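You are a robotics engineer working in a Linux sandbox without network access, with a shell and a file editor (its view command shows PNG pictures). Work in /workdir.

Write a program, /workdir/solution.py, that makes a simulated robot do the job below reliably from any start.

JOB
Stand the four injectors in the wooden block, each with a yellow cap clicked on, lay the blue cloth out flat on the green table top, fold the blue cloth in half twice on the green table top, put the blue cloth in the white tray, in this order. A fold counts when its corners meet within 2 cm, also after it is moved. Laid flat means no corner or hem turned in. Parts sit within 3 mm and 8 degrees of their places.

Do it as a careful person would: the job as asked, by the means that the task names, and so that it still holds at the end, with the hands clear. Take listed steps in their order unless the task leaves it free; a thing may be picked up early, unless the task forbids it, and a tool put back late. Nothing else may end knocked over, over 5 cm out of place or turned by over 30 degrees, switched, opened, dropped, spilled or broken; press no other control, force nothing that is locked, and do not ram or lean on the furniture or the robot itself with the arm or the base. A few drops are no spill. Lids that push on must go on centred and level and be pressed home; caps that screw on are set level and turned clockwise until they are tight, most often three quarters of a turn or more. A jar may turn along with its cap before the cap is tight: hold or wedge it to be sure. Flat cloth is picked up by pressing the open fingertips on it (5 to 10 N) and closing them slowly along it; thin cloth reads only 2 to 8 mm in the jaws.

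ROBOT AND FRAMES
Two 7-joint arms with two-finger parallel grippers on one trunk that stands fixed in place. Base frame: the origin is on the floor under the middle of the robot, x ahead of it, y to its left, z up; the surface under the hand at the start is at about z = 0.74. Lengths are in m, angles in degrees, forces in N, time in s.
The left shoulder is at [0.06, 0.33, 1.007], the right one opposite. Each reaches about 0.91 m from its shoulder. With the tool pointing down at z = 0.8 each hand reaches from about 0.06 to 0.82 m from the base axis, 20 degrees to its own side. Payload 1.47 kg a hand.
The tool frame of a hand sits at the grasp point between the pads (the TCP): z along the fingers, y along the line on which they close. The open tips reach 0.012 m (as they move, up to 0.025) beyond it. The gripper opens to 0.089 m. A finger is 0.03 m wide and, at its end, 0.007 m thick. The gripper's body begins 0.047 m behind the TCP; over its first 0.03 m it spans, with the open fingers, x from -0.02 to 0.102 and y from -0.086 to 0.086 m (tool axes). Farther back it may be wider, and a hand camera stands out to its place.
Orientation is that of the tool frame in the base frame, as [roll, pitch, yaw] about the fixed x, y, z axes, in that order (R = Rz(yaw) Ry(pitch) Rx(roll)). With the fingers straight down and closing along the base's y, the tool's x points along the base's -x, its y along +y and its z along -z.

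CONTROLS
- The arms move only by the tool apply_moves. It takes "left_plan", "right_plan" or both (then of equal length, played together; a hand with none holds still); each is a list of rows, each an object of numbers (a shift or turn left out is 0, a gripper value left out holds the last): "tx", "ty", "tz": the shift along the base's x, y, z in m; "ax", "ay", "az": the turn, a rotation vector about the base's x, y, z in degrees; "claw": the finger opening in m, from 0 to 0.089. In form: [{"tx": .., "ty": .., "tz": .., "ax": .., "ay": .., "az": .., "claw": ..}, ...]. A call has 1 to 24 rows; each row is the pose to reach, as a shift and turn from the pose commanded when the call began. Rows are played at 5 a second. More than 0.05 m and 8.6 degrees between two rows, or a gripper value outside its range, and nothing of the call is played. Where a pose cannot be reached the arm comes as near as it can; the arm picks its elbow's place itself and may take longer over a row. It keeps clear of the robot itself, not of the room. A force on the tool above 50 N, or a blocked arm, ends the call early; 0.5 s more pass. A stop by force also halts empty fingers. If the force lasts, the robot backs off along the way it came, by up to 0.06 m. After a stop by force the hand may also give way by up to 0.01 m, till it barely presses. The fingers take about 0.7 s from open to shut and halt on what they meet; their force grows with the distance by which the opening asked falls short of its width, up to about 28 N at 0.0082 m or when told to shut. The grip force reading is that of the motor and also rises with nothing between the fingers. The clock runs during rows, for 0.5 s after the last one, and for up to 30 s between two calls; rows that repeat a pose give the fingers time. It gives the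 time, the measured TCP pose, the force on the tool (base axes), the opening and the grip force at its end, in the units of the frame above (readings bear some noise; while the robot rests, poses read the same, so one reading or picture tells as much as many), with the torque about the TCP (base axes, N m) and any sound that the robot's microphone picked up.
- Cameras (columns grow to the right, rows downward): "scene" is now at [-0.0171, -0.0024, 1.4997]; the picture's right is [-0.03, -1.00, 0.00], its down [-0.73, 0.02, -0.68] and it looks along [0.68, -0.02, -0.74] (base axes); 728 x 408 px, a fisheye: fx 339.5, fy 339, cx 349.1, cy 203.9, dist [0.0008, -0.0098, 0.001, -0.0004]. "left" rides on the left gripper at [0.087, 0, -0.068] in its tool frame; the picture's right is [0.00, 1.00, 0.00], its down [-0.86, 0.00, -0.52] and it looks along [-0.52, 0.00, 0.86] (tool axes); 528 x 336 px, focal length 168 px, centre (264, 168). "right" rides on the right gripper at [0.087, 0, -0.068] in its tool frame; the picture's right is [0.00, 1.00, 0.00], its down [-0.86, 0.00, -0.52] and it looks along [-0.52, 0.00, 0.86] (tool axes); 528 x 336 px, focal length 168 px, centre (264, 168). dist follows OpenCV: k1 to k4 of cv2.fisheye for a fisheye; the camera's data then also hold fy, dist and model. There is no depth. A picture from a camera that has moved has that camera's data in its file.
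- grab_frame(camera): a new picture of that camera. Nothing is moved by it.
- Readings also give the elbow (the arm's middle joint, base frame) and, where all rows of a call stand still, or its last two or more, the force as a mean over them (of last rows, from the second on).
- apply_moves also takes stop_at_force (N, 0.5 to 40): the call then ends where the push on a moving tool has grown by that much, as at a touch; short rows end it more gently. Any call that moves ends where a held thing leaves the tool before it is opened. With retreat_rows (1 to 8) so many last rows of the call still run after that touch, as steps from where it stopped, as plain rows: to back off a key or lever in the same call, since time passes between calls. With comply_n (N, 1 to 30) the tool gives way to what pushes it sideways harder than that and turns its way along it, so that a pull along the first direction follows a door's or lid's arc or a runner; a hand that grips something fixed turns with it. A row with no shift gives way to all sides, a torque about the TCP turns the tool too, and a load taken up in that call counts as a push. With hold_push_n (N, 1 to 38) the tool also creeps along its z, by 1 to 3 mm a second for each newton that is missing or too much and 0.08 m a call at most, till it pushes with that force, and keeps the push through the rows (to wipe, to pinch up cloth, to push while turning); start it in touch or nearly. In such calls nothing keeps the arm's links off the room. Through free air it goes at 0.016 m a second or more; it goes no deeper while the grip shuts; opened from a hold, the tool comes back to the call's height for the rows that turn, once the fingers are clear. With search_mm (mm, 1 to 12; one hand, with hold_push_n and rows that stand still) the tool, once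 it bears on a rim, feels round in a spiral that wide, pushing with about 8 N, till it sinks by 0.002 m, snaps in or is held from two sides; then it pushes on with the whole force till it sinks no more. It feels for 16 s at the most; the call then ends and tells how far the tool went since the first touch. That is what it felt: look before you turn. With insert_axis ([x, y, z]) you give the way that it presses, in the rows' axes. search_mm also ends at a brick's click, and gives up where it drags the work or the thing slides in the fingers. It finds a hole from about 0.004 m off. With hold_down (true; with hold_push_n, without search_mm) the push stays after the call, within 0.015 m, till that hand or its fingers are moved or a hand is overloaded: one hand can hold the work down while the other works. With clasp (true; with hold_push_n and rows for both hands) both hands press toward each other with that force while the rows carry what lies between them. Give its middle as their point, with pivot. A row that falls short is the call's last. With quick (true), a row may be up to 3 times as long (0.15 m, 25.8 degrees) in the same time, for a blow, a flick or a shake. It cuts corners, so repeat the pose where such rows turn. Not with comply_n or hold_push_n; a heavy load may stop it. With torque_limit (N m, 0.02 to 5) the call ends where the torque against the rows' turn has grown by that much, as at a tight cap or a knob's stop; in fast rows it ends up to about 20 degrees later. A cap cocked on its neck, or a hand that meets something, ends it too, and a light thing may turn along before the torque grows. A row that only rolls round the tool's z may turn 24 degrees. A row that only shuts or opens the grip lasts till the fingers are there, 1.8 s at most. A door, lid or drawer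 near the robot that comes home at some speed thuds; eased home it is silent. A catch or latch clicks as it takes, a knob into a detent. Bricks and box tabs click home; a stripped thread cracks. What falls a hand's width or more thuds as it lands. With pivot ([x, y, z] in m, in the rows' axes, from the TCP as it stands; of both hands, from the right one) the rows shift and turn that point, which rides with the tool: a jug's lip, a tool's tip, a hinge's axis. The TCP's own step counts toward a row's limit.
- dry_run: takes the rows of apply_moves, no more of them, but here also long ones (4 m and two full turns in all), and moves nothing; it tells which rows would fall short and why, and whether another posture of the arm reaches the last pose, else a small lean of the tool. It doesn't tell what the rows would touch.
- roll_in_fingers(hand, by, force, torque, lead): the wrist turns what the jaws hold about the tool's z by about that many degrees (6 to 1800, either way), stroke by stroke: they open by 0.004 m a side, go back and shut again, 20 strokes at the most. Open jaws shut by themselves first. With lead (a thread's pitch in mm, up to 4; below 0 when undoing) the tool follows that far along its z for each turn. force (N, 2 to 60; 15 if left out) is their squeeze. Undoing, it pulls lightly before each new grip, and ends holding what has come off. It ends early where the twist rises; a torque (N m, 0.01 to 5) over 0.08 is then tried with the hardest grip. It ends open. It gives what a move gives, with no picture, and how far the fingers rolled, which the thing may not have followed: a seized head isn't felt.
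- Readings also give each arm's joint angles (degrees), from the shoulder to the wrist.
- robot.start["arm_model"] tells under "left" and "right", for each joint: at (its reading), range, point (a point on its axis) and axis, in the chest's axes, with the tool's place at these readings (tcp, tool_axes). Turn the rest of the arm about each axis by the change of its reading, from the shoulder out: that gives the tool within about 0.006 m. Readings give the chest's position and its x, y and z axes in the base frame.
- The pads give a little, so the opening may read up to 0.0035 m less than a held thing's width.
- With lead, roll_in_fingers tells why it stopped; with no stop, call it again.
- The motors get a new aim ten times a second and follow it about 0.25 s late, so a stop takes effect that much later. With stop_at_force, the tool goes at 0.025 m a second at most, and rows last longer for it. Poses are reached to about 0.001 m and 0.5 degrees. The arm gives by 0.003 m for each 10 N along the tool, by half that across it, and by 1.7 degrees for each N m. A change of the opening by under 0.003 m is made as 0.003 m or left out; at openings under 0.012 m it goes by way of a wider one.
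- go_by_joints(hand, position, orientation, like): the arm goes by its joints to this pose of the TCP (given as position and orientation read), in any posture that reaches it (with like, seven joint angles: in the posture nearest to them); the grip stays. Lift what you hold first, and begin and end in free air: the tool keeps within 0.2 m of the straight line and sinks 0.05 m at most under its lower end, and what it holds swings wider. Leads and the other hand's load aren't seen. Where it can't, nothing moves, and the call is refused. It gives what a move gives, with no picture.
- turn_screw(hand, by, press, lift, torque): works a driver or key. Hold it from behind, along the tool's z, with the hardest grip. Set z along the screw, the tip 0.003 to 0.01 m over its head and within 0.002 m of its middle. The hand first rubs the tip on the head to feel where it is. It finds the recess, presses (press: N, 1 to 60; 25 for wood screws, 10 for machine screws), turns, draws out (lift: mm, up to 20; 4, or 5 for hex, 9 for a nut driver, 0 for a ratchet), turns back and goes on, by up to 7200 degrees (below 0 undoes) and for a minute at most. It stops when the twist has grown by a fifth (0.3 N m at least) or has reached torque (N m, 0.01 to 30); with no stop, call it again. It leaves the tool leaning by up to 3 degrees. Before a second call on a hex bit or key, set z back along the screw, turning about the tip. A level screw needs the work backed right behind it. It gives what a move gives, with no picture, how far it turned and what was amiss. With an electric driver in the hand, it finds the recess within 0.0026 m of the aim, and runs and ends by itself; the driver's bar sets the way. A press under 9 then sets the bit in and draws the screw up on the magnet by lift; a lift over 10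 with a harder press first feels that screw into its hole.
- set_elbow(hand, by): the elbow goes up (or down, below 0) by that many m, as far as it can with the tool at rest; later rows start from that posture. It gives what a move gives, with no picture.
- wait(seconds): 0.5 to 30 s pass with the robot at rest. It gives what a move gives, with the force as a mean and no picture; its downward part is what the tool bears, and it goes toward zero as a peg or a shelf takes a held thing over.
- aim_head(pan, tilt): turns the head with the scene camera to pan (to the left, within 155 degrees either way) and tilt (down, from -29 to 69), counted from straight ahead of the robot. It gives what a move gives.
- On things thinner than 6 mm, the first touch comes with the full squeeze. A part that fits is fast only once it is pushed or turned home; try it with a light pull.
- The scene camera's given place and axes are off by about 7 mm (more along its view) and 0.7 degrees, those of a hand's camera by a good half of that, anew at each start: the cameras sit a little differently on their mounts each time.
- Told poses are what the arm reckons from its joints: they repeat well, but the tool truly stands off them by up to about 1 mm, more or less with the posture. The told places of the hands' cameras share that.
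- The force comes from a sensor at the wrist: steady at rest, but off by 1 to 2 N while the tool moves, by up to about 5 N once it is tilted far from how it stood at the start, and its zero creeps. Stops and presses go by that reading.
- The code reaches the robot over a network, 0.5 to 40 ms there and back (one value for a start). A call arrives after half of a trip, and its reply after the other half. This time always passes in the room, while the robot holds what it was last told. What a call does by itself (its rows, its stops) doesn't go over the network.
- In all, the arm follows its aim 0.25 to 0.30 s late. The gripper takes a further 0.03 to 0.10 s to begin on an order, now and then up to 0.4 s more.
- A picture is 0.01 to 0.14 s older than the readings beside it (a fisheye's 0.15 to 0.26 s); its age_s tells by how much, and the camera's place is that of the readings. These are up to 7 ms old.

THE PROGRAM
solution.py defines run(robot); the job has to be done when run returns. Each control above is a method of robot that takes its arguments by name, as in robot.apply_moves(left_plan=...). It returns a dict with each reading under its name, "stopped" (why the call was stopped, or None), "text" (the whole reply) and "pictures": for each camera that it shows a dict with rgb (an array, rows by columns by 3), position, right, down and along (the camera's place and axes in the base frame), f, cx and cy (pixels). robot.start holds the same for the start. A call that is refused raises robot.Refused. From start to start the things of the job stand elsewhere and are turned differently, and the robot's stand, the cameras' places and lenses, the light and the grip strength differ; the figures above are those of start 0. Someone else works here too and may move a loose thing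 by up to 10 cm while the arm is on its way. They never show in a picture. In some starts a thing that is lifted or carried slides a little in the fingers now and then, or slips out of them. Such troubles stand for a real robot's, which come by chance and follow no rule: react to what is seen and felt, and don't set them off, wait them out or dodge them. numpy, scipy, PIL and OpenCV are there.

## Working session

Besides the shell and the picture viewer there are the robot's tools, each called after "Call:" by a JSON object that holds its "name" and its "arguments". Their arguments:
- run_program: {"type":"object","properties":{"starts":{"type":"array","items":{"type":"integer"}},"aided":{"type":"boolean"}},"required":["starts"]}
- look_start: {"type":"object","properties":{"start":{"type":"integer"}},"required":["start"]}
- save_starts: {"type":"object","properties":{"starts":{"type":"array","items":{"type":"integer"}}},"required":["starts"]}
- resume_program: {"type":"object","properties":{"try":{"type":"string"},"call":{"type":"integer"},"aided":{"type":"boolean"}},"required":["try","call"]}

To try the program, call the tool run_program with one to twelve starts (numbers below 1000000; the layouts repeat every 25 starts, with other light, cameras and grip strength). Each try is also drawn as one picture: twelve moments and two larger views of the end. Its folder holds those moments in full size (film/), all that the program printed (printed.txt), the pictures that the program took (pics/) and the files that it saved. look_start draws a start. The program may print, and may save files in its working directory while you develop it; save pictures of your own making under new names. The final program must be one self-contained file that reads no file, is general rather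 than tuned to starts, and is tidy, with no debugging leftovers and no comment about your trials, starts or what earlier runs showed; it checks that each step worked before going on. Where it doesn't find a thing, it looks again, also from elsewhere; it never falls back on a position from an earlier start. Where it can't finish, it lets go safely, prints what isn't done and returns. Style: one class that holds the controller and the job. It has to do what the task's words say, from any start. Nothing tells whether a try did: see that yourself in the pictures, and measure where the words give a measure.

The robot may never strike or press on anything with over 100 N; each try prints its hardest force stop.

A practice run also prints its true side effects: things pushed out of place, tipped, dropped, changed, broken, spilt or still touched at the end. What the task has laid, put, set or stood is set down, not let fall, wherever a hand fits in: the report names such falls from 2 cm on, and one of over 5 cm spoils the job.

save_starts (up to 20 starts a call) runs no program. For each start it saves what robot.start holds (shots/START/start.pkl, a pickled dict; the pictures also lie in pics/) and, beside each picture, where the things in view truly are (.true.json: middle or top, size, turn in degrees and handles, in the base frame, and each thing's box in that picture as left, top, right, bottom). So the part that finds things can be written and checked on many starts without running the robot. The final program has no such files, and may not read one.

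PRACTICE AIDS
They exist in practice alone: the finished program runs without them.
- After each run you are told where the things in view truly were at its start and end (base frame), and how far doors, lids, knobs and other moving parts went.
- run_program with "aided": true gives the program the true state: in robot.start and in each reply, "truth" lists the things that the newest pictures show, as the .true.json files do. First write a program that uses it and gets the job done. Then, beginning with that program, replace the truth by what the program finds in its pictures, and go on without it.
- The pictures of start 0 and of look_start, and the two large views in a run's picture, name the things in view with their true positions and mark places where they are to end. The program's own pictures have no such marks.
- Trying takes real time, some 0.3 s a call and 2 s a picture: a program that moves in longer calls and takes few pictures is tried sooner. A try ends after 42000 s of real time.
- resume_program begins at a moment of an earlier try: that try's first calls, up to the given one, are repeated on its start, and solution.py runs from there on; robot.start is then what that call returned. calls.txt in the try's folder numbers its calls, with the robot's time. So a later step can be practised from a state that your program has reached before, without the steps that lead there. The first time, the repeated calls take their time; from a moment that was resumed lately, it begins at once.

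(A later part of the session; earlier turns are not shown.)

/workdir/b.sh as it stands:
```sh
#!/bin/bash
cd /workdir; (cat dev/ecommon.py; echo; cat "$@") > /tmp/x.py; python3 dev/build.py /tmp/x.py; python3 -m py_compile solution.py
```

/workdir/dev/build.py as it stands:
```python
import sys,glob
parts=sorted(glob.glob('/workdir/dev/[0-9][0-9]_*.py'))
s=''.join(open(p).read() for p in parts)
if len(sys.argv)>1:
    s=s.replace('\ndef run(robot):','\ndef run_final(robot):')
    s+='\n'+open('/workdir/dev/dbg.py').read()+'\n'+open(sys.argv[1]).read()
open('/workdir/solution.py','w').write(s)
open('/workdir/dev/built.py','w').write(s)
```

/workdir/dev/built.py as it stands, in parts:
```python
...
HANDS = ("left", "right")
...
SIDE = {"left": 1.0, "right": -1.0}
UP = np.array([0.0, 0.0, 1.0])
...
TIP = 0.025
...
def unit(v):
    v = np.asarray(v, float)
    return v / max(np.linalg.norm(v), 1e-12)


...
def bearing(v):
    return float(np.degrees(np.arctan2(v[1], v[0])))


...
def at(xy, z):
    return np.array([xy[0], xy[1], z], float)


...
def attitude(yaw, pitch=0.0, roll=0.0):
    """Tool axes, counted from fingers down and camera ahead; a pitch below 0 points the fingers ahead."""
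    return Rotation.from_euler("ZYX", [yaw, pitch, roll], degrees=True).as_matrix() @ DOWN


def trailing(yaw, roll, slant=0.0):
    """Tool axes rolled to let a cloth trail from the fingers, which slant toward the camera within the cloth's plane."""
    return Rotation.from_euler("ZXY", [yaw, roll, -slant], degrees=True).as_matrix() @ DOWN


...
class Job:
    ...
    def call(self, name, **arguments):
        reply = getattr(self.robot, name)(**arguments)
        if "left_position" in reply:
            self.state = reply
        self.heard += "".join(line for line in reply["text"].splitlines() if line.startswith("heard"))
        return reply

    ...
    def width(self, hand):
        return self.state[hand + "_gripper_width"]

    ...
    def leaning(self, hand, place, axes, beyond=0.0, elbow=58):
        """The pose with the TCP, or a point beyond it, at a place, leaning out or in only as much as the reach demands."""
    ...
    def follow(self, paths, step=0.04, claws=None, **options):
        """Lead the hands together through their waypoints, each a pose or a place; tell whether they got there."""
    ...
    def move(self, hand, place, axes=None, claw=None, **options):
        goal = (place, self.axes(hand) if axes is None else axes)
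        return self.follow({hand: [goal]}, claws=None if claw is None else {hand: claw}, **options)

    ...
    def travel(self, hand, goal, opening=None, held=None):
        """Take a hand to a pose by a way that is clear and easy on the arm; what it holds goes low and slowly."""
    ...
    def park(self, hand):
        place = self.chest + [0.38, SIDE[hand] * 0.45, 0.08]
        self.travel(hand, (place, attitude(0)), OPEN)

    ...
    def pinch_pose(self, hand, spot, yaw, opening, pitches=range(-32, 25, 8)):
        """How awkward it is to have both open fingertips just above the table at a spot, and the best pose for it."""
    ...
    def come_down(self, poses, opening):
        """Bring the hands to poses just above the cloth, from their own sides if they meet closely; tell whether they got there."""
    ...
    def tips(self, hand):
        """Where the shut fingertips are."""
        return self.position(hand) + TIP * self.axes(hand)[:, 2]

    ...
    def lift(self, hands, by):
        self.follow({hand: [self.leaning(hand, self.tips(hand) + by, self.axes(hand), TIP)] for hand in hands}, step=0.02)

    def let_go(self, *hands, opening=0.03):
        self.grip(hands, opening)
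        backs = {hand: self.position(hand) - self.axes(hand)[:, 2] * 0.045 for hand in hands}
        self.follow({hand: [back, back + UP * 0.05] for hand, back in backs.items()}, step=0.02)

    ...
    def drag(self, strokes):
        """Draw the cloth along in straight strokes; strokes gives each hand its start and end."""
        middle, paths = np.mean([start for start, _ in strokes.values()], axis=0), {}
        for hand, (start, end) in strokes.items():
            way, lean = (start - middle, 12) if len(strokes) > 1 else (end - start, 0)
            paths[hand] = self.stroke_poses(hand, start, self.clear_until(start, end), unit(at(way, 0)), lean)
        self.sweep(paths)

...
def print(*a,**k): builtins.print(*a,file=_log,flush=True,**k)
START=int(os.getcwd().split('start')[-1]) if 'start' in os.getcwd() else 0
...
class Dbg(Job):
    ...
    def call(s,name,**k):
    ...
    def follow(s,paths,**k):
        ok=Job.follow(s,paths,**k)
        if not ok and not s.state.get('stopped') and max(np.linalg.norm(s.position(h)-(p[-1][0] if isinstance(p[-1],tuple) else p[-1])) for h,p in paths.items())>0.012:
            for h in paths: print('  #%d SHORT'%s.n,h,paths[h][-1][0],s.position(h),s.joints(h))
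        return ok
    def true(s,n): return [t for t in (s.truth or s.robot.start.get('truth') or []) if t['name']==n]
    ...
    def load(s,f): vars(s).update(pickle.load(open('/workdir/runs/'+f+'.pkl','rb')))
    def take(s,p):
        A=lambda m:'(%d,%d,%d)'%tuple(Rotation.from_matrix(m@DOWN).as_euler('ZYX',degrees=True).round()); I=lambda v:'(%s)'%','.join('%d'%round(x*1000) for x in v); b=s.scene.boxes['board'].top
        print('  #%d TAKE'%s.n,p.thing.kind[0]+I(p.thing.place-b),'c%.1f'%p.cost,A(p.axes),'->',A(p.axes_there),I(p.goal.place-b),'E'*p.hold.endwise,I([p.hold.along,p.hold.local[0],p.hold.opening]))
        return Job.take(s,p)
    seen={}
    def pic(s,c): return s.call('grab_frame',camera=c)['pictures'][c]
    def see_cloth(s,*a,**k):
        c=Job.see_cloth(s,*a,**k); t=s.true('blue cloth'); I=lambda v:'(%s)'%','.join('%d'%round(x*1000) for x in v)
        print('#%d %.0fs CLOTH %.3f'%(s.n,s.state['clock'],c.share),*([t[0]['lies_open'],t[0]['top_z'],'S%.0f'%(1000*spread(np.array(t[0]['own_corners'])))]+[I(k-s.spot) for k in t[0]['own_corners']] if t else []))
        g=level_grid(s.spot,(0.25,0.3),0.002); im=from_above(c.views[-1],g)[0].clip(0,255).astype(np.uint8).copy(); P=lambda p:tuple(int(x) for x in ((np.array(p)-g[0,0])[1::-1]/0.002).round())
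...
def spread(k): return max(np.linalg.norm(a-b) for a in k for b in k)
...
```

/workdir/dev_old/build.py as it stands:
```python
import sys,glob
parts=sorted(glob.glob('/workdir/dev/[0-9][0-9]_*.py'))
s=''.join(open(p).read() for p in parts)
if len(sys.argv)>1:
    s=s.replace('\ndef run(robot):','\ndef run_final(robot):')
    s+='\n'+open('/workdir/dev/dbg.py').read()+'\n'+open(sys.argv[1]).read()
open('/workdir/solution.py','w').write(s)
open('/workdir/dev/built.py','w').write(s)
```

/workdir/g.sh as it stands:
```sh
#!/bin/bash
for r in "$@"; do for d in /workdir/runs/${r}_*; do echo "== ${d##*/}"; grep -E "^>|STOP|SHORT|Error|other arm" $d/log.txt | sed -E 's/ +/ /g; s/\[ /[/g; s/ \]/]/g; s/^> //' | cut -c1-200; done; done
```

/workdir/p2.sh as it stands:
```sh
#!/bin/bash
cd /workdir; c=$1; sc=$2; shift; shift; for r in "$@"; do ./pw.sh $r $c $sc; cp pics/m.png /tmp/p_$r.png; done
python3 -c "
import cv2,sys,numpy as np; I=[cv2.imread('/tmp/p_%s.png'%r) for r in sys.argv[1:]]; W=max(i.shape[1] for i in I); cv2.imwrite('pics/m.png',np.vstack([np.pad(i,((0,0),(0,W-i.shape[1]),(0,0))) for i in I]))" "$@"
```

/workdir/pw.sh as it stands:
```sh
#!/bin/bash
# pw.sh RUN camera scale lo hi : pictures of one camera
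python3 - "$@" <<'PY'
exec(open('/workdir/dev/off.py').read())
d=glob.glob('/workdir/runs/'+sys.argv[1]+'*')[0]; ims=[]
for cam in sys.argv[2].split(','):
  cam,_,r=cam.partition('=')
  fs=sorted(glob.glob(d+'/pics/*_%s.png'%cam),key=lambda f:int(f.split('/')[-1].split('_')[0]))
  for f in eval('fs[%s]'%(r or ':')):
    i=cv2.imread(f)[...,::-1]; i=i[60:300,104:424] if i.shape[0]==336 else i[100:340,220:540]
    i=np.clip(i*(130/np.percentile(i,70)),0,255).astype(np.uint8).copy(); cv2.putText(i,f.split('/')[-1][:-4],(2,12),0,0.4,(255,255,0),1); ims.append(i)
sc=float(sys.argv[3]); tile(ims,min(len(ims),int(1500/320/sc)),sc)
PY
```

View /workdir/pics/m.png

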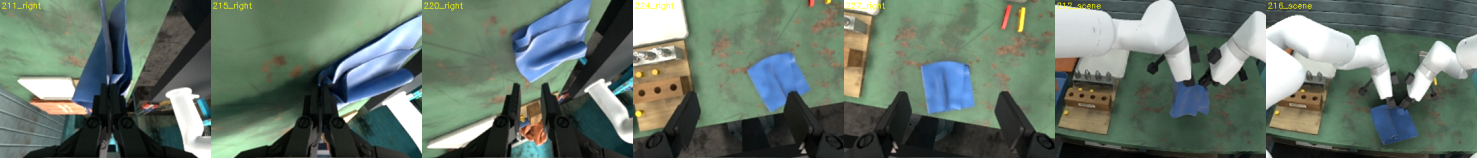

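```bash
cd /workdir
cat > dev/e40.py <<'E'
FROM={126:('041',176),183:('070',275)}
def corners(j,cam='scene'):
    j.pic(cam); return np.array(j.true('blue cloth')[0]['own_corners'])
def squeeze(j,hands,v):
    P=lambda rows:{h+'_plan':rows for h in hands}
    j.call('apply_moves',**P([{}]*3),hold_push_n=v['F'])
    ws=[*np.arange(j.width(hands[0])-v['ds'],v['to']+0.002,-v['ds'])]+([v['to']]*3 if v['up'] else [0]*4)
    j.call('apply_moves',**P([{'claw':float(w),'tx':0.0002*(-1)**i} for i,w in enumerate(ws)]),hold_push_n=v['F'])
    if v['up']:
        j.call('apply_moves',**P([{'tz':v['up']}]*2+[{'tz':v['up'],'claw':0}]))
def trial(j,v,order):
    K=corners(j,'left')[order]; l,r=K[:2].mean(0),K[2:].mean(0); across=unit(at(l-r,0)); ahead=np.cross(across,UP)
    spot=(l+r)/2+ahead*v['dn']+across*(v['cell']*0.0158+v['off'])
    cost,pose=j.pinch_pose('left',spot,bearing(ahead),v['op'],(0,)); assert j.come_down({'left':pose},v['op'])
    squeeze(j,['left'],v); w=j.width('left'); z=j.tips('left')[2]-.74; A=corners(j,'left')[order]
    j.lift(['left'],UP*0.055); B=corners(j,'left')[order]
    D=lambda X:((X-K)@across*[1,1,-1,-1]*1000).round().astype(int)
    a,b=D(A),D(B); print('>',{k:x for k,x in v.items() if BASE[k]!=x},'lay',(((K[[1,2]]-K[[0,3]])@across)*1000).round(),'w %.1f %.1f z%.0f'%(w*1000,j.width('left')*1000,z*1000),'shut',*a,'slip',b[1]-b[0],b[2]-b[3],'outer',b[0]-b[3])
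    j.lift(['left'],-UP*0.05); j.let_go('left',opening=0.07)
    for dx in (0.025,0.11):
        K=corners(j,'left')[order]; l,r=K[:2][np.argmin(K[:2,1])],K[2:][np.argmax(K[2:,1])]
        j.drag({h:(k+[dx,-SIDE[h]*0.02,0],at([k[0]+dx,j.spot[1]+SIDE[h]*0.145],.74)) for h,k in zip(HANDS,(l,r))})
    j.park('right'); j.move('left',j.spot+[-0.06,0,0.2],attitude(0))
BASE=dict(F=9,op=0.068,ds=0.007,to=0.0105,up=0,dn=0.067,cell=0,off=0)
def run(robot):
    j=Dbg(robot); j.load('%s_start%d/st%d'%(FROM[START][0],START,FROM[START][1])); j.scene.views=[]; j.save=lambda:0
    N=int(os.getcwd().split('/')[-1].split('_')[0]); V=eval(open('/workdir/q.txt').read()).get(N,[{}])
    try:
        K=corners(j,'right'); o=np.argsort(-K[:,1]); order=sorted(o[:2],key=lambda i:-K[i,2])+sorted(o[2:],key=lambda i:K[i,2])
        j.park('right'); j.travel('left',(j.spot+[-0.06,0,0.2],attitude(0)),0.068)
        for v in V: trial(j,dict(BASE,**v),order)
    except Exception:
        import traceback; print('>',traceback.format_exc())
E
echo '{78:[{},dict(cell=4),dict(cell=-4,to=0.02,up=0.005),dict(to=0.02,up=0.005)]}' > q.txt; ./b.sh dev/e40.py
```

```text
(no output)
```

Call:
{"name": "resume_program", "arguments": {"try": "070_start183", "call": 275, "aided": true}}

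```text
start 183: the program ran to its end; ended at 826 s after 118 calls; force stops 0; side effects: none; picture: runs/078_start183/film.png
truly, at the start (base frame, m): tested injector middle [0.498, 0.36, 0.765], turned 11.0 degrees; tested injector middle [0.67, 0.348, 0.802], turned -90.0 degrees; tested injector middle [0.67, 0.302, 0.802], turned -90.0 degrees; tested injector middle [0.67, 0.256, 0.802], turned -90.0 degrees; yellow dust cap middle [0.45, 0.322, 0.759], turned -179.0 degrees; yellow dust cap middle [0.485, 0.238, 0.759], turned 19.0 degrees; yellow dust cap middle [0.436, 0.252, 0.747], turned -178.0 degrees; blue cloth middle [0.559, -0.36, 0.761], its own corners [[0.61, -0.28, 0.741], [0.6, -0.404, 0.741], [0.508, -0.378, 0.741], [0.596, -0.277, 0.748]], 20% lying open; green table top top [0.77, 0.14, 0.74], turned -90.0 degrees; cloth tray top [0.84, 0.325, 0.744], turned -90.0 degrees; orange t-shirt middle [0.563, 0.605, 0.783], its own corners (two of the hem, then the upper outer ends) [[0.444, 0.605, 0.749], [0.602, 0.621, 0.745], [0.464, 0.49, 0.756], [0.485, 0.686, 0.749]], the middle of its top edge [0.691, 0.534, 0.746], 14% lying open; laundry tray middle [0.57, 0.597, 0.762], turned -90.0 degrees; red peg middle [0.785, -0.205, 0.746], turned -4.0 degrees
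truly, at the end (base frame, m): tested injector middle [0.498, 0.36, 0.765], turned 11.0 degrees; tested injector middle [0.67, 0.348, 0.802], turned -90.0 degrees; tested injector middle [0.67, 0.302, 0.802], turned -90.0 degrees; tested injector middle [0.67, 0.256, 0.802], turned -90.0 degrees; yellow dust cap middle [0.45, 0.322, 0.759], turned -179.0 degrees; yellow dust cap middle [0.485, 0.238, 0.759], turned 19.0 degrees; yellow dust cap middle [0.436, 0.252, 0.747], turned -178.0 degrees; blue cloth middle [0.542, -0.017, 0.742], its own corners [[0.476, 0.152, 0.741], [0.471, -0.159, 0.742], [0.472, -0.184, 0.746], [0.453, 0.124, 0.741]], 52% lying open; green table top top [0.77, 0.14, 0.74], turned -90.0 degrees; cloth tray top [0.84, 0.325, 0.744], turned -90.0 degrees; carrying block middle [0.572, 0.325, 0.777], turned -90.0 degrees; yellow peg middle [0.785, -0.255, 0.746], turned 5.0 degrees; injector board middle [0.58, 0.325, 0.77], turned -90.0 degrees
```

```bash
cd /workdir; ./g.sh 078; ./p2.sh left=-20: 0.46 078
```

```text
== 078_start183
{} lay [-1. -2.] w 6.0 6.0 z2 shut -35 -20 -28 -28 slip 27 0 outer -5
{'cell': 4} lay [10. 9.] w 3.2 3.2 z2 shut -24 -21 -32 -33 slip 5 1 outer -3
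{'to': 0.02, 'up': 0.005, 'cell': -4} lay [10. 7.] w 3.6 3.6 z4 shut -25 -24 -23 -28 slip 2 11 outer 39
{'to': 0.02, 'up': 0.005} lay [33. 26.] w 10.0 3.2 z3 shut -25 -23 -20 -23 slip 2 3 outer 9
```

View /workdir/pics/m.png

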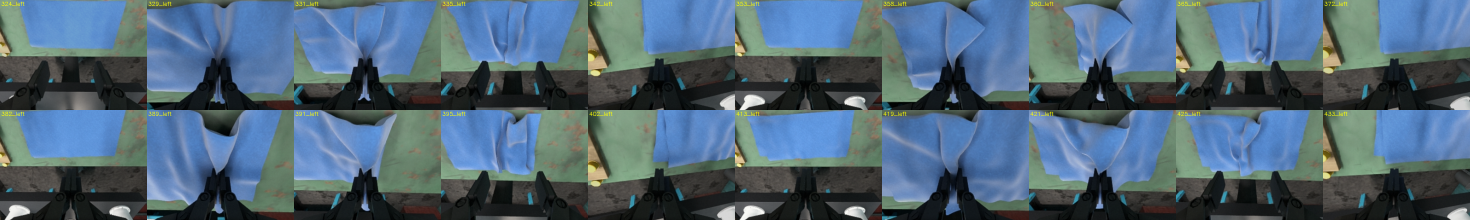

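```bash
cd /workdir && python3 - <<'E'
s=open('dev/e40.py').read()
a=s.index("    j.lift(['left'],-UP*0.05)"); b=s.index("BASE=")
s=s[:a]+'''    I=lambda v:'(%s)'%','.join('%d'%round(x*1000) for x in v)
    end = j.spot + [np.clip(0.48 - j.spot[0], -0.06, 0.03), 0.03, 0]
    path = (-0.25, 0.146, 0), (-0.25, 0.133, 0), (-0.17, 0.101, 22), (-0.125, 0.071, 36), (-0.08, 0.027, 45), (-0.045, 0.012, 45), (0.01, 0.009, 45)
    j.lift(["left"], UP * 0.1); H=corners(j,'left')[order]
    j.follow({"left": [j.leaning("left", end + [0, y+0.06, z], trailing(0, -roll), TIP, 40) for y, z, roll in path]}, step=0.025)
    j.let_go('left'); E=corners(j,'left')[order]
    print('> hang',*map(I,H-H[3]),'end S%.0f'%(spread(E)*1000),*map(I,E-at(E[3],.74)))
'''+s[b:]
open('dev/e40.py','w').write(s)
E
echo '{79:[dict(to=0.02,up=0.005)],80:[dict(op=0.086)],81:[dict(dn=0.03)],82:[dict(op=0.052)]}' > q.txt; ./b.sh dev/e40.py
```

```text
(no output)
```

Call:
{"name": "resume_program", "arguments": {"try": "070_start183", "call": 275, "aided": true}}

```text
start 183: the program ran to its end; ended at 635 s after 20 calls; force stops 0; side effects: none; picture: runs/079_start183/film.png
truly, at the start (base frame, m): tested injector middle [0.498, 0.36, 0.765], turned 11.0 degrees; tested injector middle [0.67, 0.348, 0.802], turned -90.0 degrees; tested injector middle [0.67, 0.302, 0.802], turned -90.0 degrees; tested injector middle [0.67, 0.256, 0.802], turned -90.0 degrees; yellow dust cap middle [0.45, 0.322, 0.759], turned -179.0 degrees; yellow dust cap middle [0.485, 0.238, 0.759], turned 19.0 degrees; yellow dust cap middle [0.436, 0.252, 0.747], turned -178.0 degrees; blue cloth middle [0.559, -0.36, 0.761], its own corners [[0.61, -0.28, 0.741], [0.6, -0.404, 0.741],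 [0.508, -0.378, 0.741], [0.596, -0.277, 0.748]], 20% lying open; green table top top [0.77, 0.14, 0.74], turned -90.0 degrees; cloth tray top [0.84, 0.325, 0.744], turned -90.0 degrees; orange t-shirt middle [0.563, 0.605, 0.783], its own corners (two of the hem, then the upper outer ends) [[0.444, 0.605, 0.749], [0.602, 0.621, 0.745], [0.464, 0.49, 0.756], [0.485, 0.686, 0.749]], the middle of its top edge [0.691, 0.534, 0.746], 14% lying open; laundry tray middle [0.57, 0.597, 0.762], turned -90.0 degrees; red peg middle [0.785, -0.205, 0.746], turned -4.0 degrees
truly, at the end (base frame, m): tested injector middle [0.498, 0.36, 0.765], turned 11.0 degrees; yellow dust cap middle [0.485, 0.238, 0.759], turned 19.0 degrees; yellow dust cap middle [0.436, 0.252, 0.747], turned -178.0 degrees; blue cloth middle [0.538, 0.028, 0.75], its own corners [[0.471, -0.07, 0.741], [0.465, -0.044, 0.743], [0.46, -0.039, 0.749], [0.491, -0.034, 0.741]], 26% lying open; green table top top [0.77, 0.14, 0.74], turned -90.0 degrees; cloth tray top [0.84, 0.325, 0.744], turned -90.0 degrees; carrying block middle [0.572, 0.325, 0.777], turned -90.0 degrees; injector board middle [0.58, 0.325, 0.77], turned -90.0 degrees; white tray middle [0.84, 0.325, 0.751], turned -90.0 degrees
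```

Call:
{"name": "resume_program", "arguments": {"try": "070_start183", "call": 275, "aided": true}}

```text
start 183: the program ran to its end; ended at 634 s after 19 calls; force stops 0; side effects: none; picture: runs/080_start183/film.png
truly, at the start (base frame, m): tested injector middle [0.498, 0.36, 0.765], turned 11.0 degrees; tested injector middle [0.67, 0.348, 0.802], turned -90.0 degrees; tested injector middle [0.67, 0.302, 0.802], turned -90.0 degrees; tested injector middle [0.67, 0.256, 0.802], turned -90.0 degrees; yellow dust cap middle [0.45, 0.322, 0.759], turned -179.0 degrees; yellow dust cap middle [0.485, 0.238, 0.759], turned 19.0 degrees; yellow dust cap middle [0.436, 0.252, 0.747], turned -178.0 degrees; blue cloth middle [0.559, -0.36, 0.761], its own corners [[0.61, -0.28, 0.741], [0.6, -0.404, 0.741], [0.508, -0.378, 0.741], [0.596, -0.277, 0.748]], 20% lying open; green table top top [0.77, 0.14, 0.74], turned -90.0 degrees; cloth tray top [0.84, 0.325, 0.744], turned -90.0 degrees; orange t-shirt middle [0.563, 0.605, 0.783], its own corners (two of the hem, then the upper outer ends) [[0.444, 0.605, 0.749], [0.602, 0.621, 0.745], [0.464, 0.49, 0.756], [0.485, 0.686, 0.749]], the middle of its top edge [0.691, 0.534, 0.746], 14% lying open; laundry tray middle [0.57, 0.597, 0.762], turned -90.0 degrees; red peg middle [0.785, -0.205, 0.746], turned -4.0 degrees
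truly, at the end (base frame, m): tested injector middle [0.498, 0.36, 0.765], turned 11.0 degrees; yellow dust cap middle [0.485, 0.238, 0.759], turned 19.0 degrees; yellow dust cap middle [0.436, 0.252, 0.747], turned -178.0 degrees; blue cloth middle [0.536, 0.033, 0.745], its own corners [[0.46, -0.043, 0.743], [0.466, -0.041, 0.746], [0.46, -0.036, 0.751], [0.463, -0.039, 0.741]], 24% lying open; green table top top [0.77, 0.14, 0.74], turned -90.0 degrees; cloth tray top [0.84, 0.325, 0.744], turned -90.0 degrees; carrying block middle [0.572, 0.325, 0.777], turned -90.0 degrees; injector board middle [0.58, 0.325, 0.77], turned -90.0 degrees; white tray middle [0.84, 0.325, 0.751], turned -90.0 degrees
```

Call:
{"name": "resume_program", "arguments": {"try": "070_start183", "call": 275, "aided": true}}

```text
start 183: the program ran to its end; ended at 634 s after 19 calls; force stops 0; side effects: none; picture: runs/081_start183/film.png
truly, at the start (base frame, m): tested injector middle [0.498, 0.36, 0.765], turned 11.0 degrees; tested injector middle [0.67, 0.348, 0.802], turned -90.0 degrees; tested injector middle [0.67, 0.302, 0.802], turned -90.0 degrees; tested injector middle [0.67, 0.256, 0.802], turned -90.0 degrees; yellow dust cap middle [0.45, 0.322, 0.759], turned -179.0 degrees; yellow dust cap middle [0.485, 0.238, 0.759], turned 19.0 degrees; yellow dust cap middle [0.436, 0.252, 0.747], turned -178.0 degrees; blue cloth middle [0.559, -0.36, 0.761], its own corners [[0.61, -0.28, 0.741], [0.6, -0.404, 0.741], [0.508, -0.378, 0.741], [0.596, -0.277, 0.748]], 20% lying open; green table top top [0.77, 0.14, 0.74], turned -90.0 degrees; cloth tray top [0.84, 0.325, 0.744], turned -90.0 degrees; orange t-shirt middle [0.563, 0.605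, 0.783], its own corners (two of the hem, then the upper outer ends) [[0.444, 0.605, 0.749], [0.602, 0.621, 0.745], [0.464, 0.49, 0.756], [0.485, 0.686, 0.749]], the middle of its top edge [0.691, 0.534, 0.746], 14% lying open; laundry tray middle [0.57, 0.597, 0.762], turned -90.0 degrees; red peg middle [0.785, -0.205, 0.746], turned -4.0 degrees
truly, at the end (base frame, m): tested injector middle [0.498, 0.36, 0.765], turned 11.0 degrees; yellow dust cap middle [0.485, 0.238, 0.759], turned 19.0 degrees; yellow dust cap middle [0.436, 0.252, 0.747], turned -178.0 degrees; blue cloth middle [0.569, 0.024, 0.745], its own corners [[0.484, -0.042, 0.743], [0.521, -0.053, 0.747], [0.498, -0.049, 0.747], [0.485, -0.036, 0.742]], 26% lying open; green table top top [0.77, 0.14, 0.74], turned -90.0 degrees; cloth tray top [0.84, 0.325, 0.744], turned -90.0 degrees; carrying block middle [0.572, 0.325, 0.777], turned -90.0 degrees; injector board middle [0.58, 0.325, 0.77], turned -90.0 degrees; white tray middle [0.84, 0.325, 0.751], turned -90.0 degrees
```

Call:
{"name": "resume_program", "arguments": {"try": "070_start183", "call": 275, "aided": true}}

```text
start 183: the program ran to its end; ended at 638 s after 19 calls; force stops 0; side effects: none; picture: runs/082_start183/film.png
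truly, at the start (base frame, m): tested injector middle [0.498, 0.36, 0.765], turned 11.0 degrees; tested injector middle [0.67, 0.348, 0.802], turned -90.0 degrees; tested injector middle [0.67, 0.302, 0.802], turned -90.0 degrees; tested injector middle [0.67, 0.256, 0.802], turned -90.0 degrees; yellow dust cap middle [0.45, 0.322, 0.759], turned -179.0 degrees; yellow dust cap middle [0.485, 0.238, 0.759], turned 19.0 degrees; yellow dust cap middle [0.436, 0.252, 0.747], turned -178.0 degrees; blue cloth middle [0.559, -0.36, 0.761], its own corners [[0.61, -0.28, 0.741], [0.6, -0.404, 0.741], [0.508, -0.378, 0.741], [0.596, -0.277, 0.748]], 20% lying open; green table top top [0.77, 0.14, 0.74], turned -90.0 degrees; cloth tray top [0.84, 0.325, 0.744], turned -90.0 degrees; orange t-shirt middle [0.563, 0.605, 0.783], its own corners (two of the hem, then the upper outer ends) [[0.444, 0.605, 0.749], [0.602, 0.621, 0.745], [0.464, 0.49, 0.756], [0.485, 0.686, 0.749]], the middle of its top edge [0.691, 0.534, 0.746], 14% lying open; laundry tray middle [0.57, 0.597, 0.762], turned -90.0 degrees; red peg middle [0.785, -0.205, 0.746], turned -4.0 degrees
truly, at the end (base frame, m): tested injector middle [0.498, 0.36, 0.765], turned 11.0 degrees; yellow dust cap middle [0.485, 0.238, 0.759], turned 19.0 degrees; yellow dust cap middle [0.436, 0.252, 0.747], turned -178.0 degrees; blue cloth middle [0.539, -0.021, 0.748], its own corners [[0.559, 0.013, 0.741], [0.566, -0.158, 0.743], [0.451, -0.054, 0.755], [0.451, -0.057, 0.741]], 32% lying open; green table top top [0.77, 0.14, 0.74], turned -90.0 degrees; cloth tray top [0.84, 0.325, 0.744], turned -90.0 degrees; carrying block middle [0.572, 0.325, 0.777], turned -90.0 degrees; injector board middle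 [0.58, 0.325, 0.77], turned -90.0 degrees; white tray middle [0.84, 0.325, 0.751], turned -90.0 degrees
```

```bash
cd /workdir; ./g.sh 079 080 081 082
```

```text
== 079_start183
{'to': 0.02, 'up': 0.005} lay [-1. -2.] w 4.4 4.4 z3 shut -35 -25 -34 -34 slip 18 0 outer -2
hang (26,25,-5) (6,29,-29) (4,9,-6) (0,0,0) end S41 (31,5,1) (11,-31,1) (5,-5,3) (0,0,9)
== 080_start183
{'op': 0.086} lay [-1. -2.] w 4.0 4.0 z2 shut -39 -39 -44 -44 slip 0 -1 outer 13
hang (3,20,-10) (-3,14,-9) (8,10,-9) (0,0,0) end S11 (3,-3,1) (0,-7,3) (6,-5,6) (0,0,11)
== 081_start183
{'dn': 0.03} lay [-1. -2.] w 3.6 3.6 z2 shut -37 -37 -49 -45 slip 1 -5 outer -8
hang (7,45,1) (1,38,1) (32,-2,-9) (0,0,0) end S40 (-13,13,2) (-14,7,3) (23,-4,7) (0,0,7)
== 082_start183
{'op': 0.052} lay [-1. -2.] w 7.5 2.0 z2 shut -23 -23 -16 -21 slip 20 21 outer -3
hang (-1,22,-1) (33,155,-16) (65,-117,-13) (0,0,0) end S171 (0,-3,1) (108,67,1) (115,-104,3) (0,0,15)
```

```bash
cd /workdir; ls; ls dev; wc -l dev/[0-9]*.py; cat b.sh; cat dev/build.py
```

```text
__pycache__
b.sh
cl.sh
cm.sh
data
dev
dev_old
f2.sh
f3.sh
fo.sh
g.sh
km.sh
lg.sh
lg2.sh
p2.sh
pics
pv.sh
pw.sh
q.txt
runs
shots
sm.sh
solution.py
start0
tab.py
v.sh
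z.sh
00_head.py
02_pictures.py
03_shapes.py
04_finding.py
05_planning.py
06_cloth.py
10_motion.py
11_looking.py
12_handling.py
13_injectors.py
14_cloth.py
15_folding.py
base0.py
build.py
built.py
caps.py
dbg.py
e1.py
e10.py
e11.py
e12.py
e13.py
e14.py
e15.py
e16.py
e17.py
e18.py
e19.py
e2.py
e20.py
e21.py
e22.py
e23.py
e24.py
e25.py
e26.py
e27.py
e28.py
e29.py
e3.py
e30.py
e31.py
e32.py
e33.py
e34.py
e35.py
e36.py
e37.py
e38.py
e39.py
e4.py
e40.py
e5.py
e6.py
e7.py
e8.py
e9.py
ecommon.py
ed.py
fake.py
mont.py
off.py
old14.txt
old14b.txt
old14c.txt
old15.txt
old15b.txt
old15c.txt
old15d.txt
old15e.txt
old15z.txt
old_15_folding.txt
r6.py
r7.py
show.py
t1.py
t2.py
t3.py
t4.py
tcommon.py
   103 dev/00_head.py
   119 dev/02_pictures.py
   100 dev/03_shapes.py
   316 dev/04_finding.py
   112 dev/05_planning.py
   100 dev/06_cloth.py
   217 dev/10_motion.py
   167 dev/11_looking.py
   168 dev/12_handling.py
   226 dev/13_injectors.py
   307 dev/14_cloth.py
   165 dev/15_folding.py
  2100 total
#!/bin/bash
cd /workdir; (cat dev/ecommon.py; echo; cat "$@") > /tmp/x.py; python3 dev/build.py /tmp/x.py; python3 -m py_compile solution.py
import sys,glob
parts=sorted(glob.glob('/workdir/dev/[0-9][0-9]_*.py'))
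s=''.join(open(p).read() for p in parts)
if len(sys.argv)>1:
    s=s.replace('\ndef run(robot):','\ndef run_final(robot):')
    s+='\n'+open('/workdir/dev/dbg.py').read()+'\n'+open(sys.argv[1]).read()
open('/workdir/solution.py','w').write(s)
open('/workdir/dev/built.py','w').write(s)
```

```bash
cd /workdir; cat dev/15_folding.py; cat dev/e40.py; cat dev/e36.py
```

```text
    # ------------------------------------------------------------------ folding the cloth

    def first_fold(self, cloth):
        """Lift the cloth by the middles of two sides and draw it down doubled, with the crease ahead."""
        end = self.spot + [0.015, 0, 0]
        left, right = (edge_of(cloth, 1) + edge_of(cloth, -1)) / 2
        along = unit(right - left)
        self.facing, headings = dict.fromkeys(HANDS, 0), dict.fromkeys(HANDS, -90)
        if self.pinch({"left": (left + along * 0.018, bearing(along)), "right": (right - along * 0.018, bearing(along))}):
            half = apart(*map(self.tips, HANDS)) / 2
            self.lift(HANDS, UP * 0.08)
            brink = -inside_by(self.scene.edges, end)
            path = [(brink - 0.03, 0.19), (brink - 0.03, 0.1), (-0.1, 0.065), (-0.04, 0.025), (0, 0.011)]
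            if self.carry({hand: [end + [x, SIDE[hand] * half, z] for x, z in path] for hand in HANDS}, headings, 0.025, -22):
                self.let_go(*HANDS, opening=0.022)
        self.release()

    def pull_straight(self):
        """Draw the ridge of a pinch out of both layers of the doubled cloth."""
        for way in (1, -1):
            cloth = self.see_cloth()
            ends, opposite = edge_of(cloth, way), edge_of(cloth, -way)
            spots = ends + (opposite - ends) * 0.15
            along = unit(spots[0] - spots[1])
            self.drag({hand: (spot - SIDE[hand] * along * 0.045, spot - SIDE[hand] * along * 0.01) for hand, spot in zip(HANDS, spots)})
            self.release()

    def second_fold(self, cloth):
        """Lift the doubled cloth by its middle and draw it down doubled again, with the crease to the left."""
        corners, ends = edge_of(cloth, -1), edge_of(cloth, 1)
        across = unit(corners[0] - corners[1] + ends[0] - ends[1])
        middle = 0.57 * corners.mean(axis=0) + 0.43 * ends.mean(axis=0) - across * 0.001
        self.park("right")
        held = self.pinch({"left": (middle, bearing(across) - 90, (0, -6, 6))}, 0.068, tries=1, widths=(0.003, 0.015))
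        if held:
            end = self.spot + [np.clip(0.48 - self.spot[0], -0.06, 0.03), 0.03, 0]
            path = (-0.25, 0.146, 0), (-0.25, 0.133, 0), (-0.17, 0.101, 22), (-0.125, 0.071, 36), (-0.08, 0.027, 45), (-0.045, 0.012, 45), (0.01, 0.009, 45)
            self.lift(["left"], UP * 0.14)
            if self.has_cloth("left"):
                self.follow({"left": [self.leaning("left", end + [0, y, z], trailing(0, -roll), TIP, 40) for y, z, roll in path]}, step=0.025)
        self.release()
        if not held:
            self.pull_straight()

    def fold_twice(self, cloth):
        """Fold the flat cloth and measure it after each fold; give the cloth as it then lies."""
        self.first_fold(cloth)
        cloth = self.see_cloth()
        for _ in range(3):
            if DEBUG: print('  mis1 %.4f' % misfold(cloth, (CLOTH / 2, CLOTH)))
            if misfold(cloth, (CLOTH / 2, CLOTH)) > 0.012:
                break
            self.second_fold(cloth)
            cloth = self.see_cloth()
        if DEBUG: print('  mis2 %.4f' % misfold(cloth, (CLOTH / 2, CLOTH / 2)))
        return cloth

    # ------------------------------------------------------------------ the tray

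    def see_tray(self, cloth):
        """Look at the tray and at the cloth anew with the left hand's camera."""
        tray = self.scene.boxes["tray"]
        targets = tray.top + lattice((-0.14, 0, 0.14), (-0.14, 0, 0.14), [0])
        self.follow_box([self.watch("left", tray.top + [-0.15, side, 0.3], targets, attitude(0, -30)) for side in (0.05, -0.1)], "tray", 0.12)
        return self.scene.boxes["tray"], self.see_cloth("left", cloth.middle, whole=False)

    def spread_fingers(self, way, opening):
        """Press the left hand's shut fingertips down and slide one of them away, which draws the ridge between them flat."""
        self.call("apply_moves", left_plan=[{}] * 3, hold_push_n=6)
        for _ in range(4):
            start = self.width("left")
            rows = [dict(zip(("tx", "ty", "claw"), map(float, np.r_[way[:2] * (width - start) * 0.55, width])))
                    for width in [*np.arange(max(start + 0.007, 0.014), opening, 0.007), opening, opening]]
            if not self.call("apply_moves", left_plan=rows, hold_push_n=6)["stopped"]:
                break

    def way_into_tray(self):
        """The points that lead over the tray's right rim, none farther out than need be, and the pitch that reaches the last."""
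        tray = self.scene.boxes["tray"]
        points = [at(tray.top, self.scene.table) + tray.turn @ [-0.021, y, z] for y, z in ((-0.19, 0.04), (-0.13, 0.05), (-0.03, 0.05), (0.02, 0.016))]
        shoulder = self.chest + self.models["left"].point[0]
        reach = max(apart(points[-1], shoulder), 0.72)
        points = [point - heading(self.azimuth("left", point)) * max(apart(point, shoulder) - reach, 0) for point in points]
        for pitch in range(0, -40, -3):
            axes = attitude(tray.yaw, pitch)
            if within_reach(self.posture("left", points[-1] - TIP * axes[:, 2], axes), 45):
                break
        return points, pitch

    def draw_in(self, crease, outward):
        """Pinch up all layers beside the crease, draw the cloth over the tray's rim and spread it out inside."""
        tray, opening, (points, pitch) = self.scene.boxes["tray"], 0.064, self.way_into_tray()
        spot = crease + outward * (0.004 - opening / 2) + np.cross(UP, outward) * 0.011
        if self.pinch({"left": (spot, bearing(outward) - 90, range(pitch, -45, -6))}, opening, tries=1, widths=(0.0035, 0.02)):
            axes = spin(UP * np.radians(tray.yaw + 90 - bearing(outward))) @ self.axes("left")
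            ahead = [point for point in points[:-1] if (point - spot) @ tray.turn[:, 1] > 0.03] + points[-1:]
            self.follow({"left": [self.position("left") + outward * 0.025 + UP * 0.005,
                                  *(self.leaning("left", point, axes, TIP, 30) for point in ahead)]}, step=0.018)
            if self.has_cloth("left") and apart(self.tips("left"), points[-1]) < 0.02:
                self.spread_fingers(tray.turn[:, 1], opening + 0.005)
            self.let_go("left", opening=max(self.width("left"), 0.03))

    def put_in_tray(self, cloth):
        """Bring the folded cloth into the tray, taking it anew where it slips; tell whether it lies there folded."""
        self.park("right")
        for _ in range(7):
            tray, cloth = self.see_tray(cloth)
            crease, outward = crease_of(cloth)
            spare = (tray.half - np.abs((cloth.outline - tray.top) @ tray.turn))[:, :2].min(axis=1)
            over = (tray.half - np.abs((crease - tray.top) @ tray.turn))[:2].min()
            if DEBUG: print('  tray spare %.3f %.3f over %.3f mis %.4f' % (spare.min(), spare.max(), over, misfold(cloth, (CLOTH / 2, CLOTH / 2))), tray.top, tray.yaw)
            if spare.min() > 0.003 or not is_folded(cloth, 0.045):
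                return is_folded(cloth, 0.028)
            if -0.025 < over < 0.075:
                start, (first, *_, last) = crease - outward * 0.125, self.way_into_tray()[0]
                self.drag({"left": (start, start + unit(at(first - last, 0)) * (0.05 + over))})
            else:
                self.draw_in(crease, outward)
        return False

    def put_away_cloth(self):
        """Spread, fold and put away the cloth, beginning anew where a fold comes out askew."""
        self.scene.heaps = []
        self.park("left")
        self.choose_spot()
        folded = False
        for _ in range(6):
            self.steps_done = 1
            cloth = self.spread_cloth(folded)
            self.steps_done = 2
            cloth = self.fold_twice(cloth)
            if is_folded(cloth, 0.02):
                self.steps_done = 3
                if self.put_in_tray(cloth):
                    return
                self.park("left")
            folded = cloth.share < 0.7
        raise Trouble("the blue cloth does not stay folded with its corners together")

    # ------------------------------------------------------------------ the job

    def withdraw(self):
        """Set down what a hand still holds, put back what was slid aside, and take both hands clear."""
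        for hand in HANDS:
            if 0.0008 < self.width(hand) < 0.027:
                self.move(hand, at(self.position(hand), self.scene.table + 0.03), step=0.005, stop_at_force=4)
                self.let_go(hand, opening=0.036)
        self.slide_back()
        self.part_arms()

    def do(self):
        try:
            self.set_up()
            self.stand_injectors()
            self.put_away_cloth()
            print("Done: " + "; ".join(STEPS) + ".")
        except Exception as trouble:
            if DEBUG: import traceback; print(traceback.format_exc())
            print(f"Stopped, as {trouble}. Not done: " + "; ".join(STEPS[self.steps_done:]) + ".")
        self.withdraw()


def run(robot):
    Job(robot).do()
FROM={126:('041',176),183:('070',275)}
def corners(j,cam='scene'):
    j.pic(cam); return np.array(j.true('blue cloth')[0]['own_corners'])
def squeeze(j,hands,v):
    P=lambda rows:{h+'_plan':rows for h in hands}
    j.call('apply_moves',**P([{}]*3),hold_push_n=v['F'])
    ws=[*np.arange(j.width(hands[0])-v['ds'],v['to']+0.002,-v['ds'])]+([v['to']]*3 if v['up'] else [0]*4)
    j.call('apply_moves',**P([{'claw':float(w),'tx':0.0002*(-1)**i} for i,w in enumerate(ws)]),hold_push_n=v['F'])
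    if v['up']:
        j.call('apply_moves',**P([{'tz':v['up']}]*2+[{'tz':v['up'],'claw':0}]))
def trial(j,v,order):
    K=corners(j,'left')[order]; l,r=K[:2].mean(0),K[2:].mean(0); across=unit(at(l-r,0)); ahead=np.cross(across,UP)
    spot=(l+r)/2+ahead*v['dn']+across*(v['cell']*0.0158+v['off'])
    cost,pose=j.pinch_pose('left',spot,bearing(ahead),v['op'],(0,)); assert j.come_down({'left':pose},v['op'])
    squeeze(j,['left'],v); w=j.width('left'); z=j.tips('left')[2]-.74; A=corners(j,'left')[order]
    j.lift(['left'],UP*0.055); B=corners(j,'left')[order]
    D=lambda X:((X-K)@across*[1,1,-1,-1]*1000).round().astype(int)
    a,b=D(A),D(B); print('>',{k:x for k,x in v.items() if BASE[k]!=x},'lay',(((K[[1,2]]-K[[0,3]])@across)*1000).round(),'w %.1f %.1f z%.0f'%(w*1000,j.width('left')*1000,z*1000),'shut',*a,'slip',b[1]-b[0],b[2]-b[3],'outer',b[0]-b[3])
    I=lambda v:'(%s)'%','.join('%d'%round(x*1000) for x in v)
    end = j.spot + [np.clip(0.48 - j.spot[0], -0.06, 0.03), 0.03, 0]
    path = (-0.25, 0.146, 0), (-0.25, 0.133, 0), (-0.17, 0.101, 22), (-0.125, 0.071, 36), (-0.08, 0.027, 45), (-0.045, 0.012, 45), (0.01, 0.009, 45)
    j.lift(["left"], UP * 0.1); H=corners(j,'left')[order]
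    j.follow({"left": [j.leaning("left", end + [0, y+0.06, z], trailing(0, -roll), TIP, 40) for y, z, roll in path]}, step=0.025)
    j.let_go('left'); E=corners(j,'left')[order]
    print('> hang',*map(I,H-H[3]),'end S%.0f'%(spread(E)*1000),*map(I,E-at(E[3],.74)))
BASE=dict(F=9,op=0.068,ds=0.007,to=0.0105,up=0,dn=0.067,cell=0,off=0)
def run(robot):
    j=Dbg(robot); j.load('%s_start%d/st%d'%(FROM[START][0],START,FROM[START][1])); j.scene.views=[]; j.save=lambda:0
    N=int(os.getcwd().split('/')[-1].split('_')[0]); V=eval(open('/workdir/q.txt').read()).get(N,[{}])
    try:
        K=corners(j,'right'); o=np.argsort(-K[:,1]); order=sorted(o[:2],key=lambda i:-K[i,2])+sorted(o[2:],key=lambda i:K[i,2])
        j.park('right'); j.travel('left',(j.spot+[-0.06,0,0.2],attitude(0)),0.068)
        for v in V: trial(j,dict(BASE,**v),order)
    except Exception:
        import traceback; print('>',traceback.format_exc())
def run(robot):
    j=Dbg(robot); j.limit=1000; t0=time.time()
    try:
        j.set_up()
        j.scene.things=[make_thing('injector',h+UP*0.005,UP,(n,i)) for n in ('block','rack') for i,h in enumerate(holes_of(j.scene.boxes[n]))]
        j.put_away_cloth(); j.withdraw()
        print('DONE',j.n,j.state['clock'],time.time()-t0)
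    except Exception:
        import traceback; print(traceback.format_exc())
```

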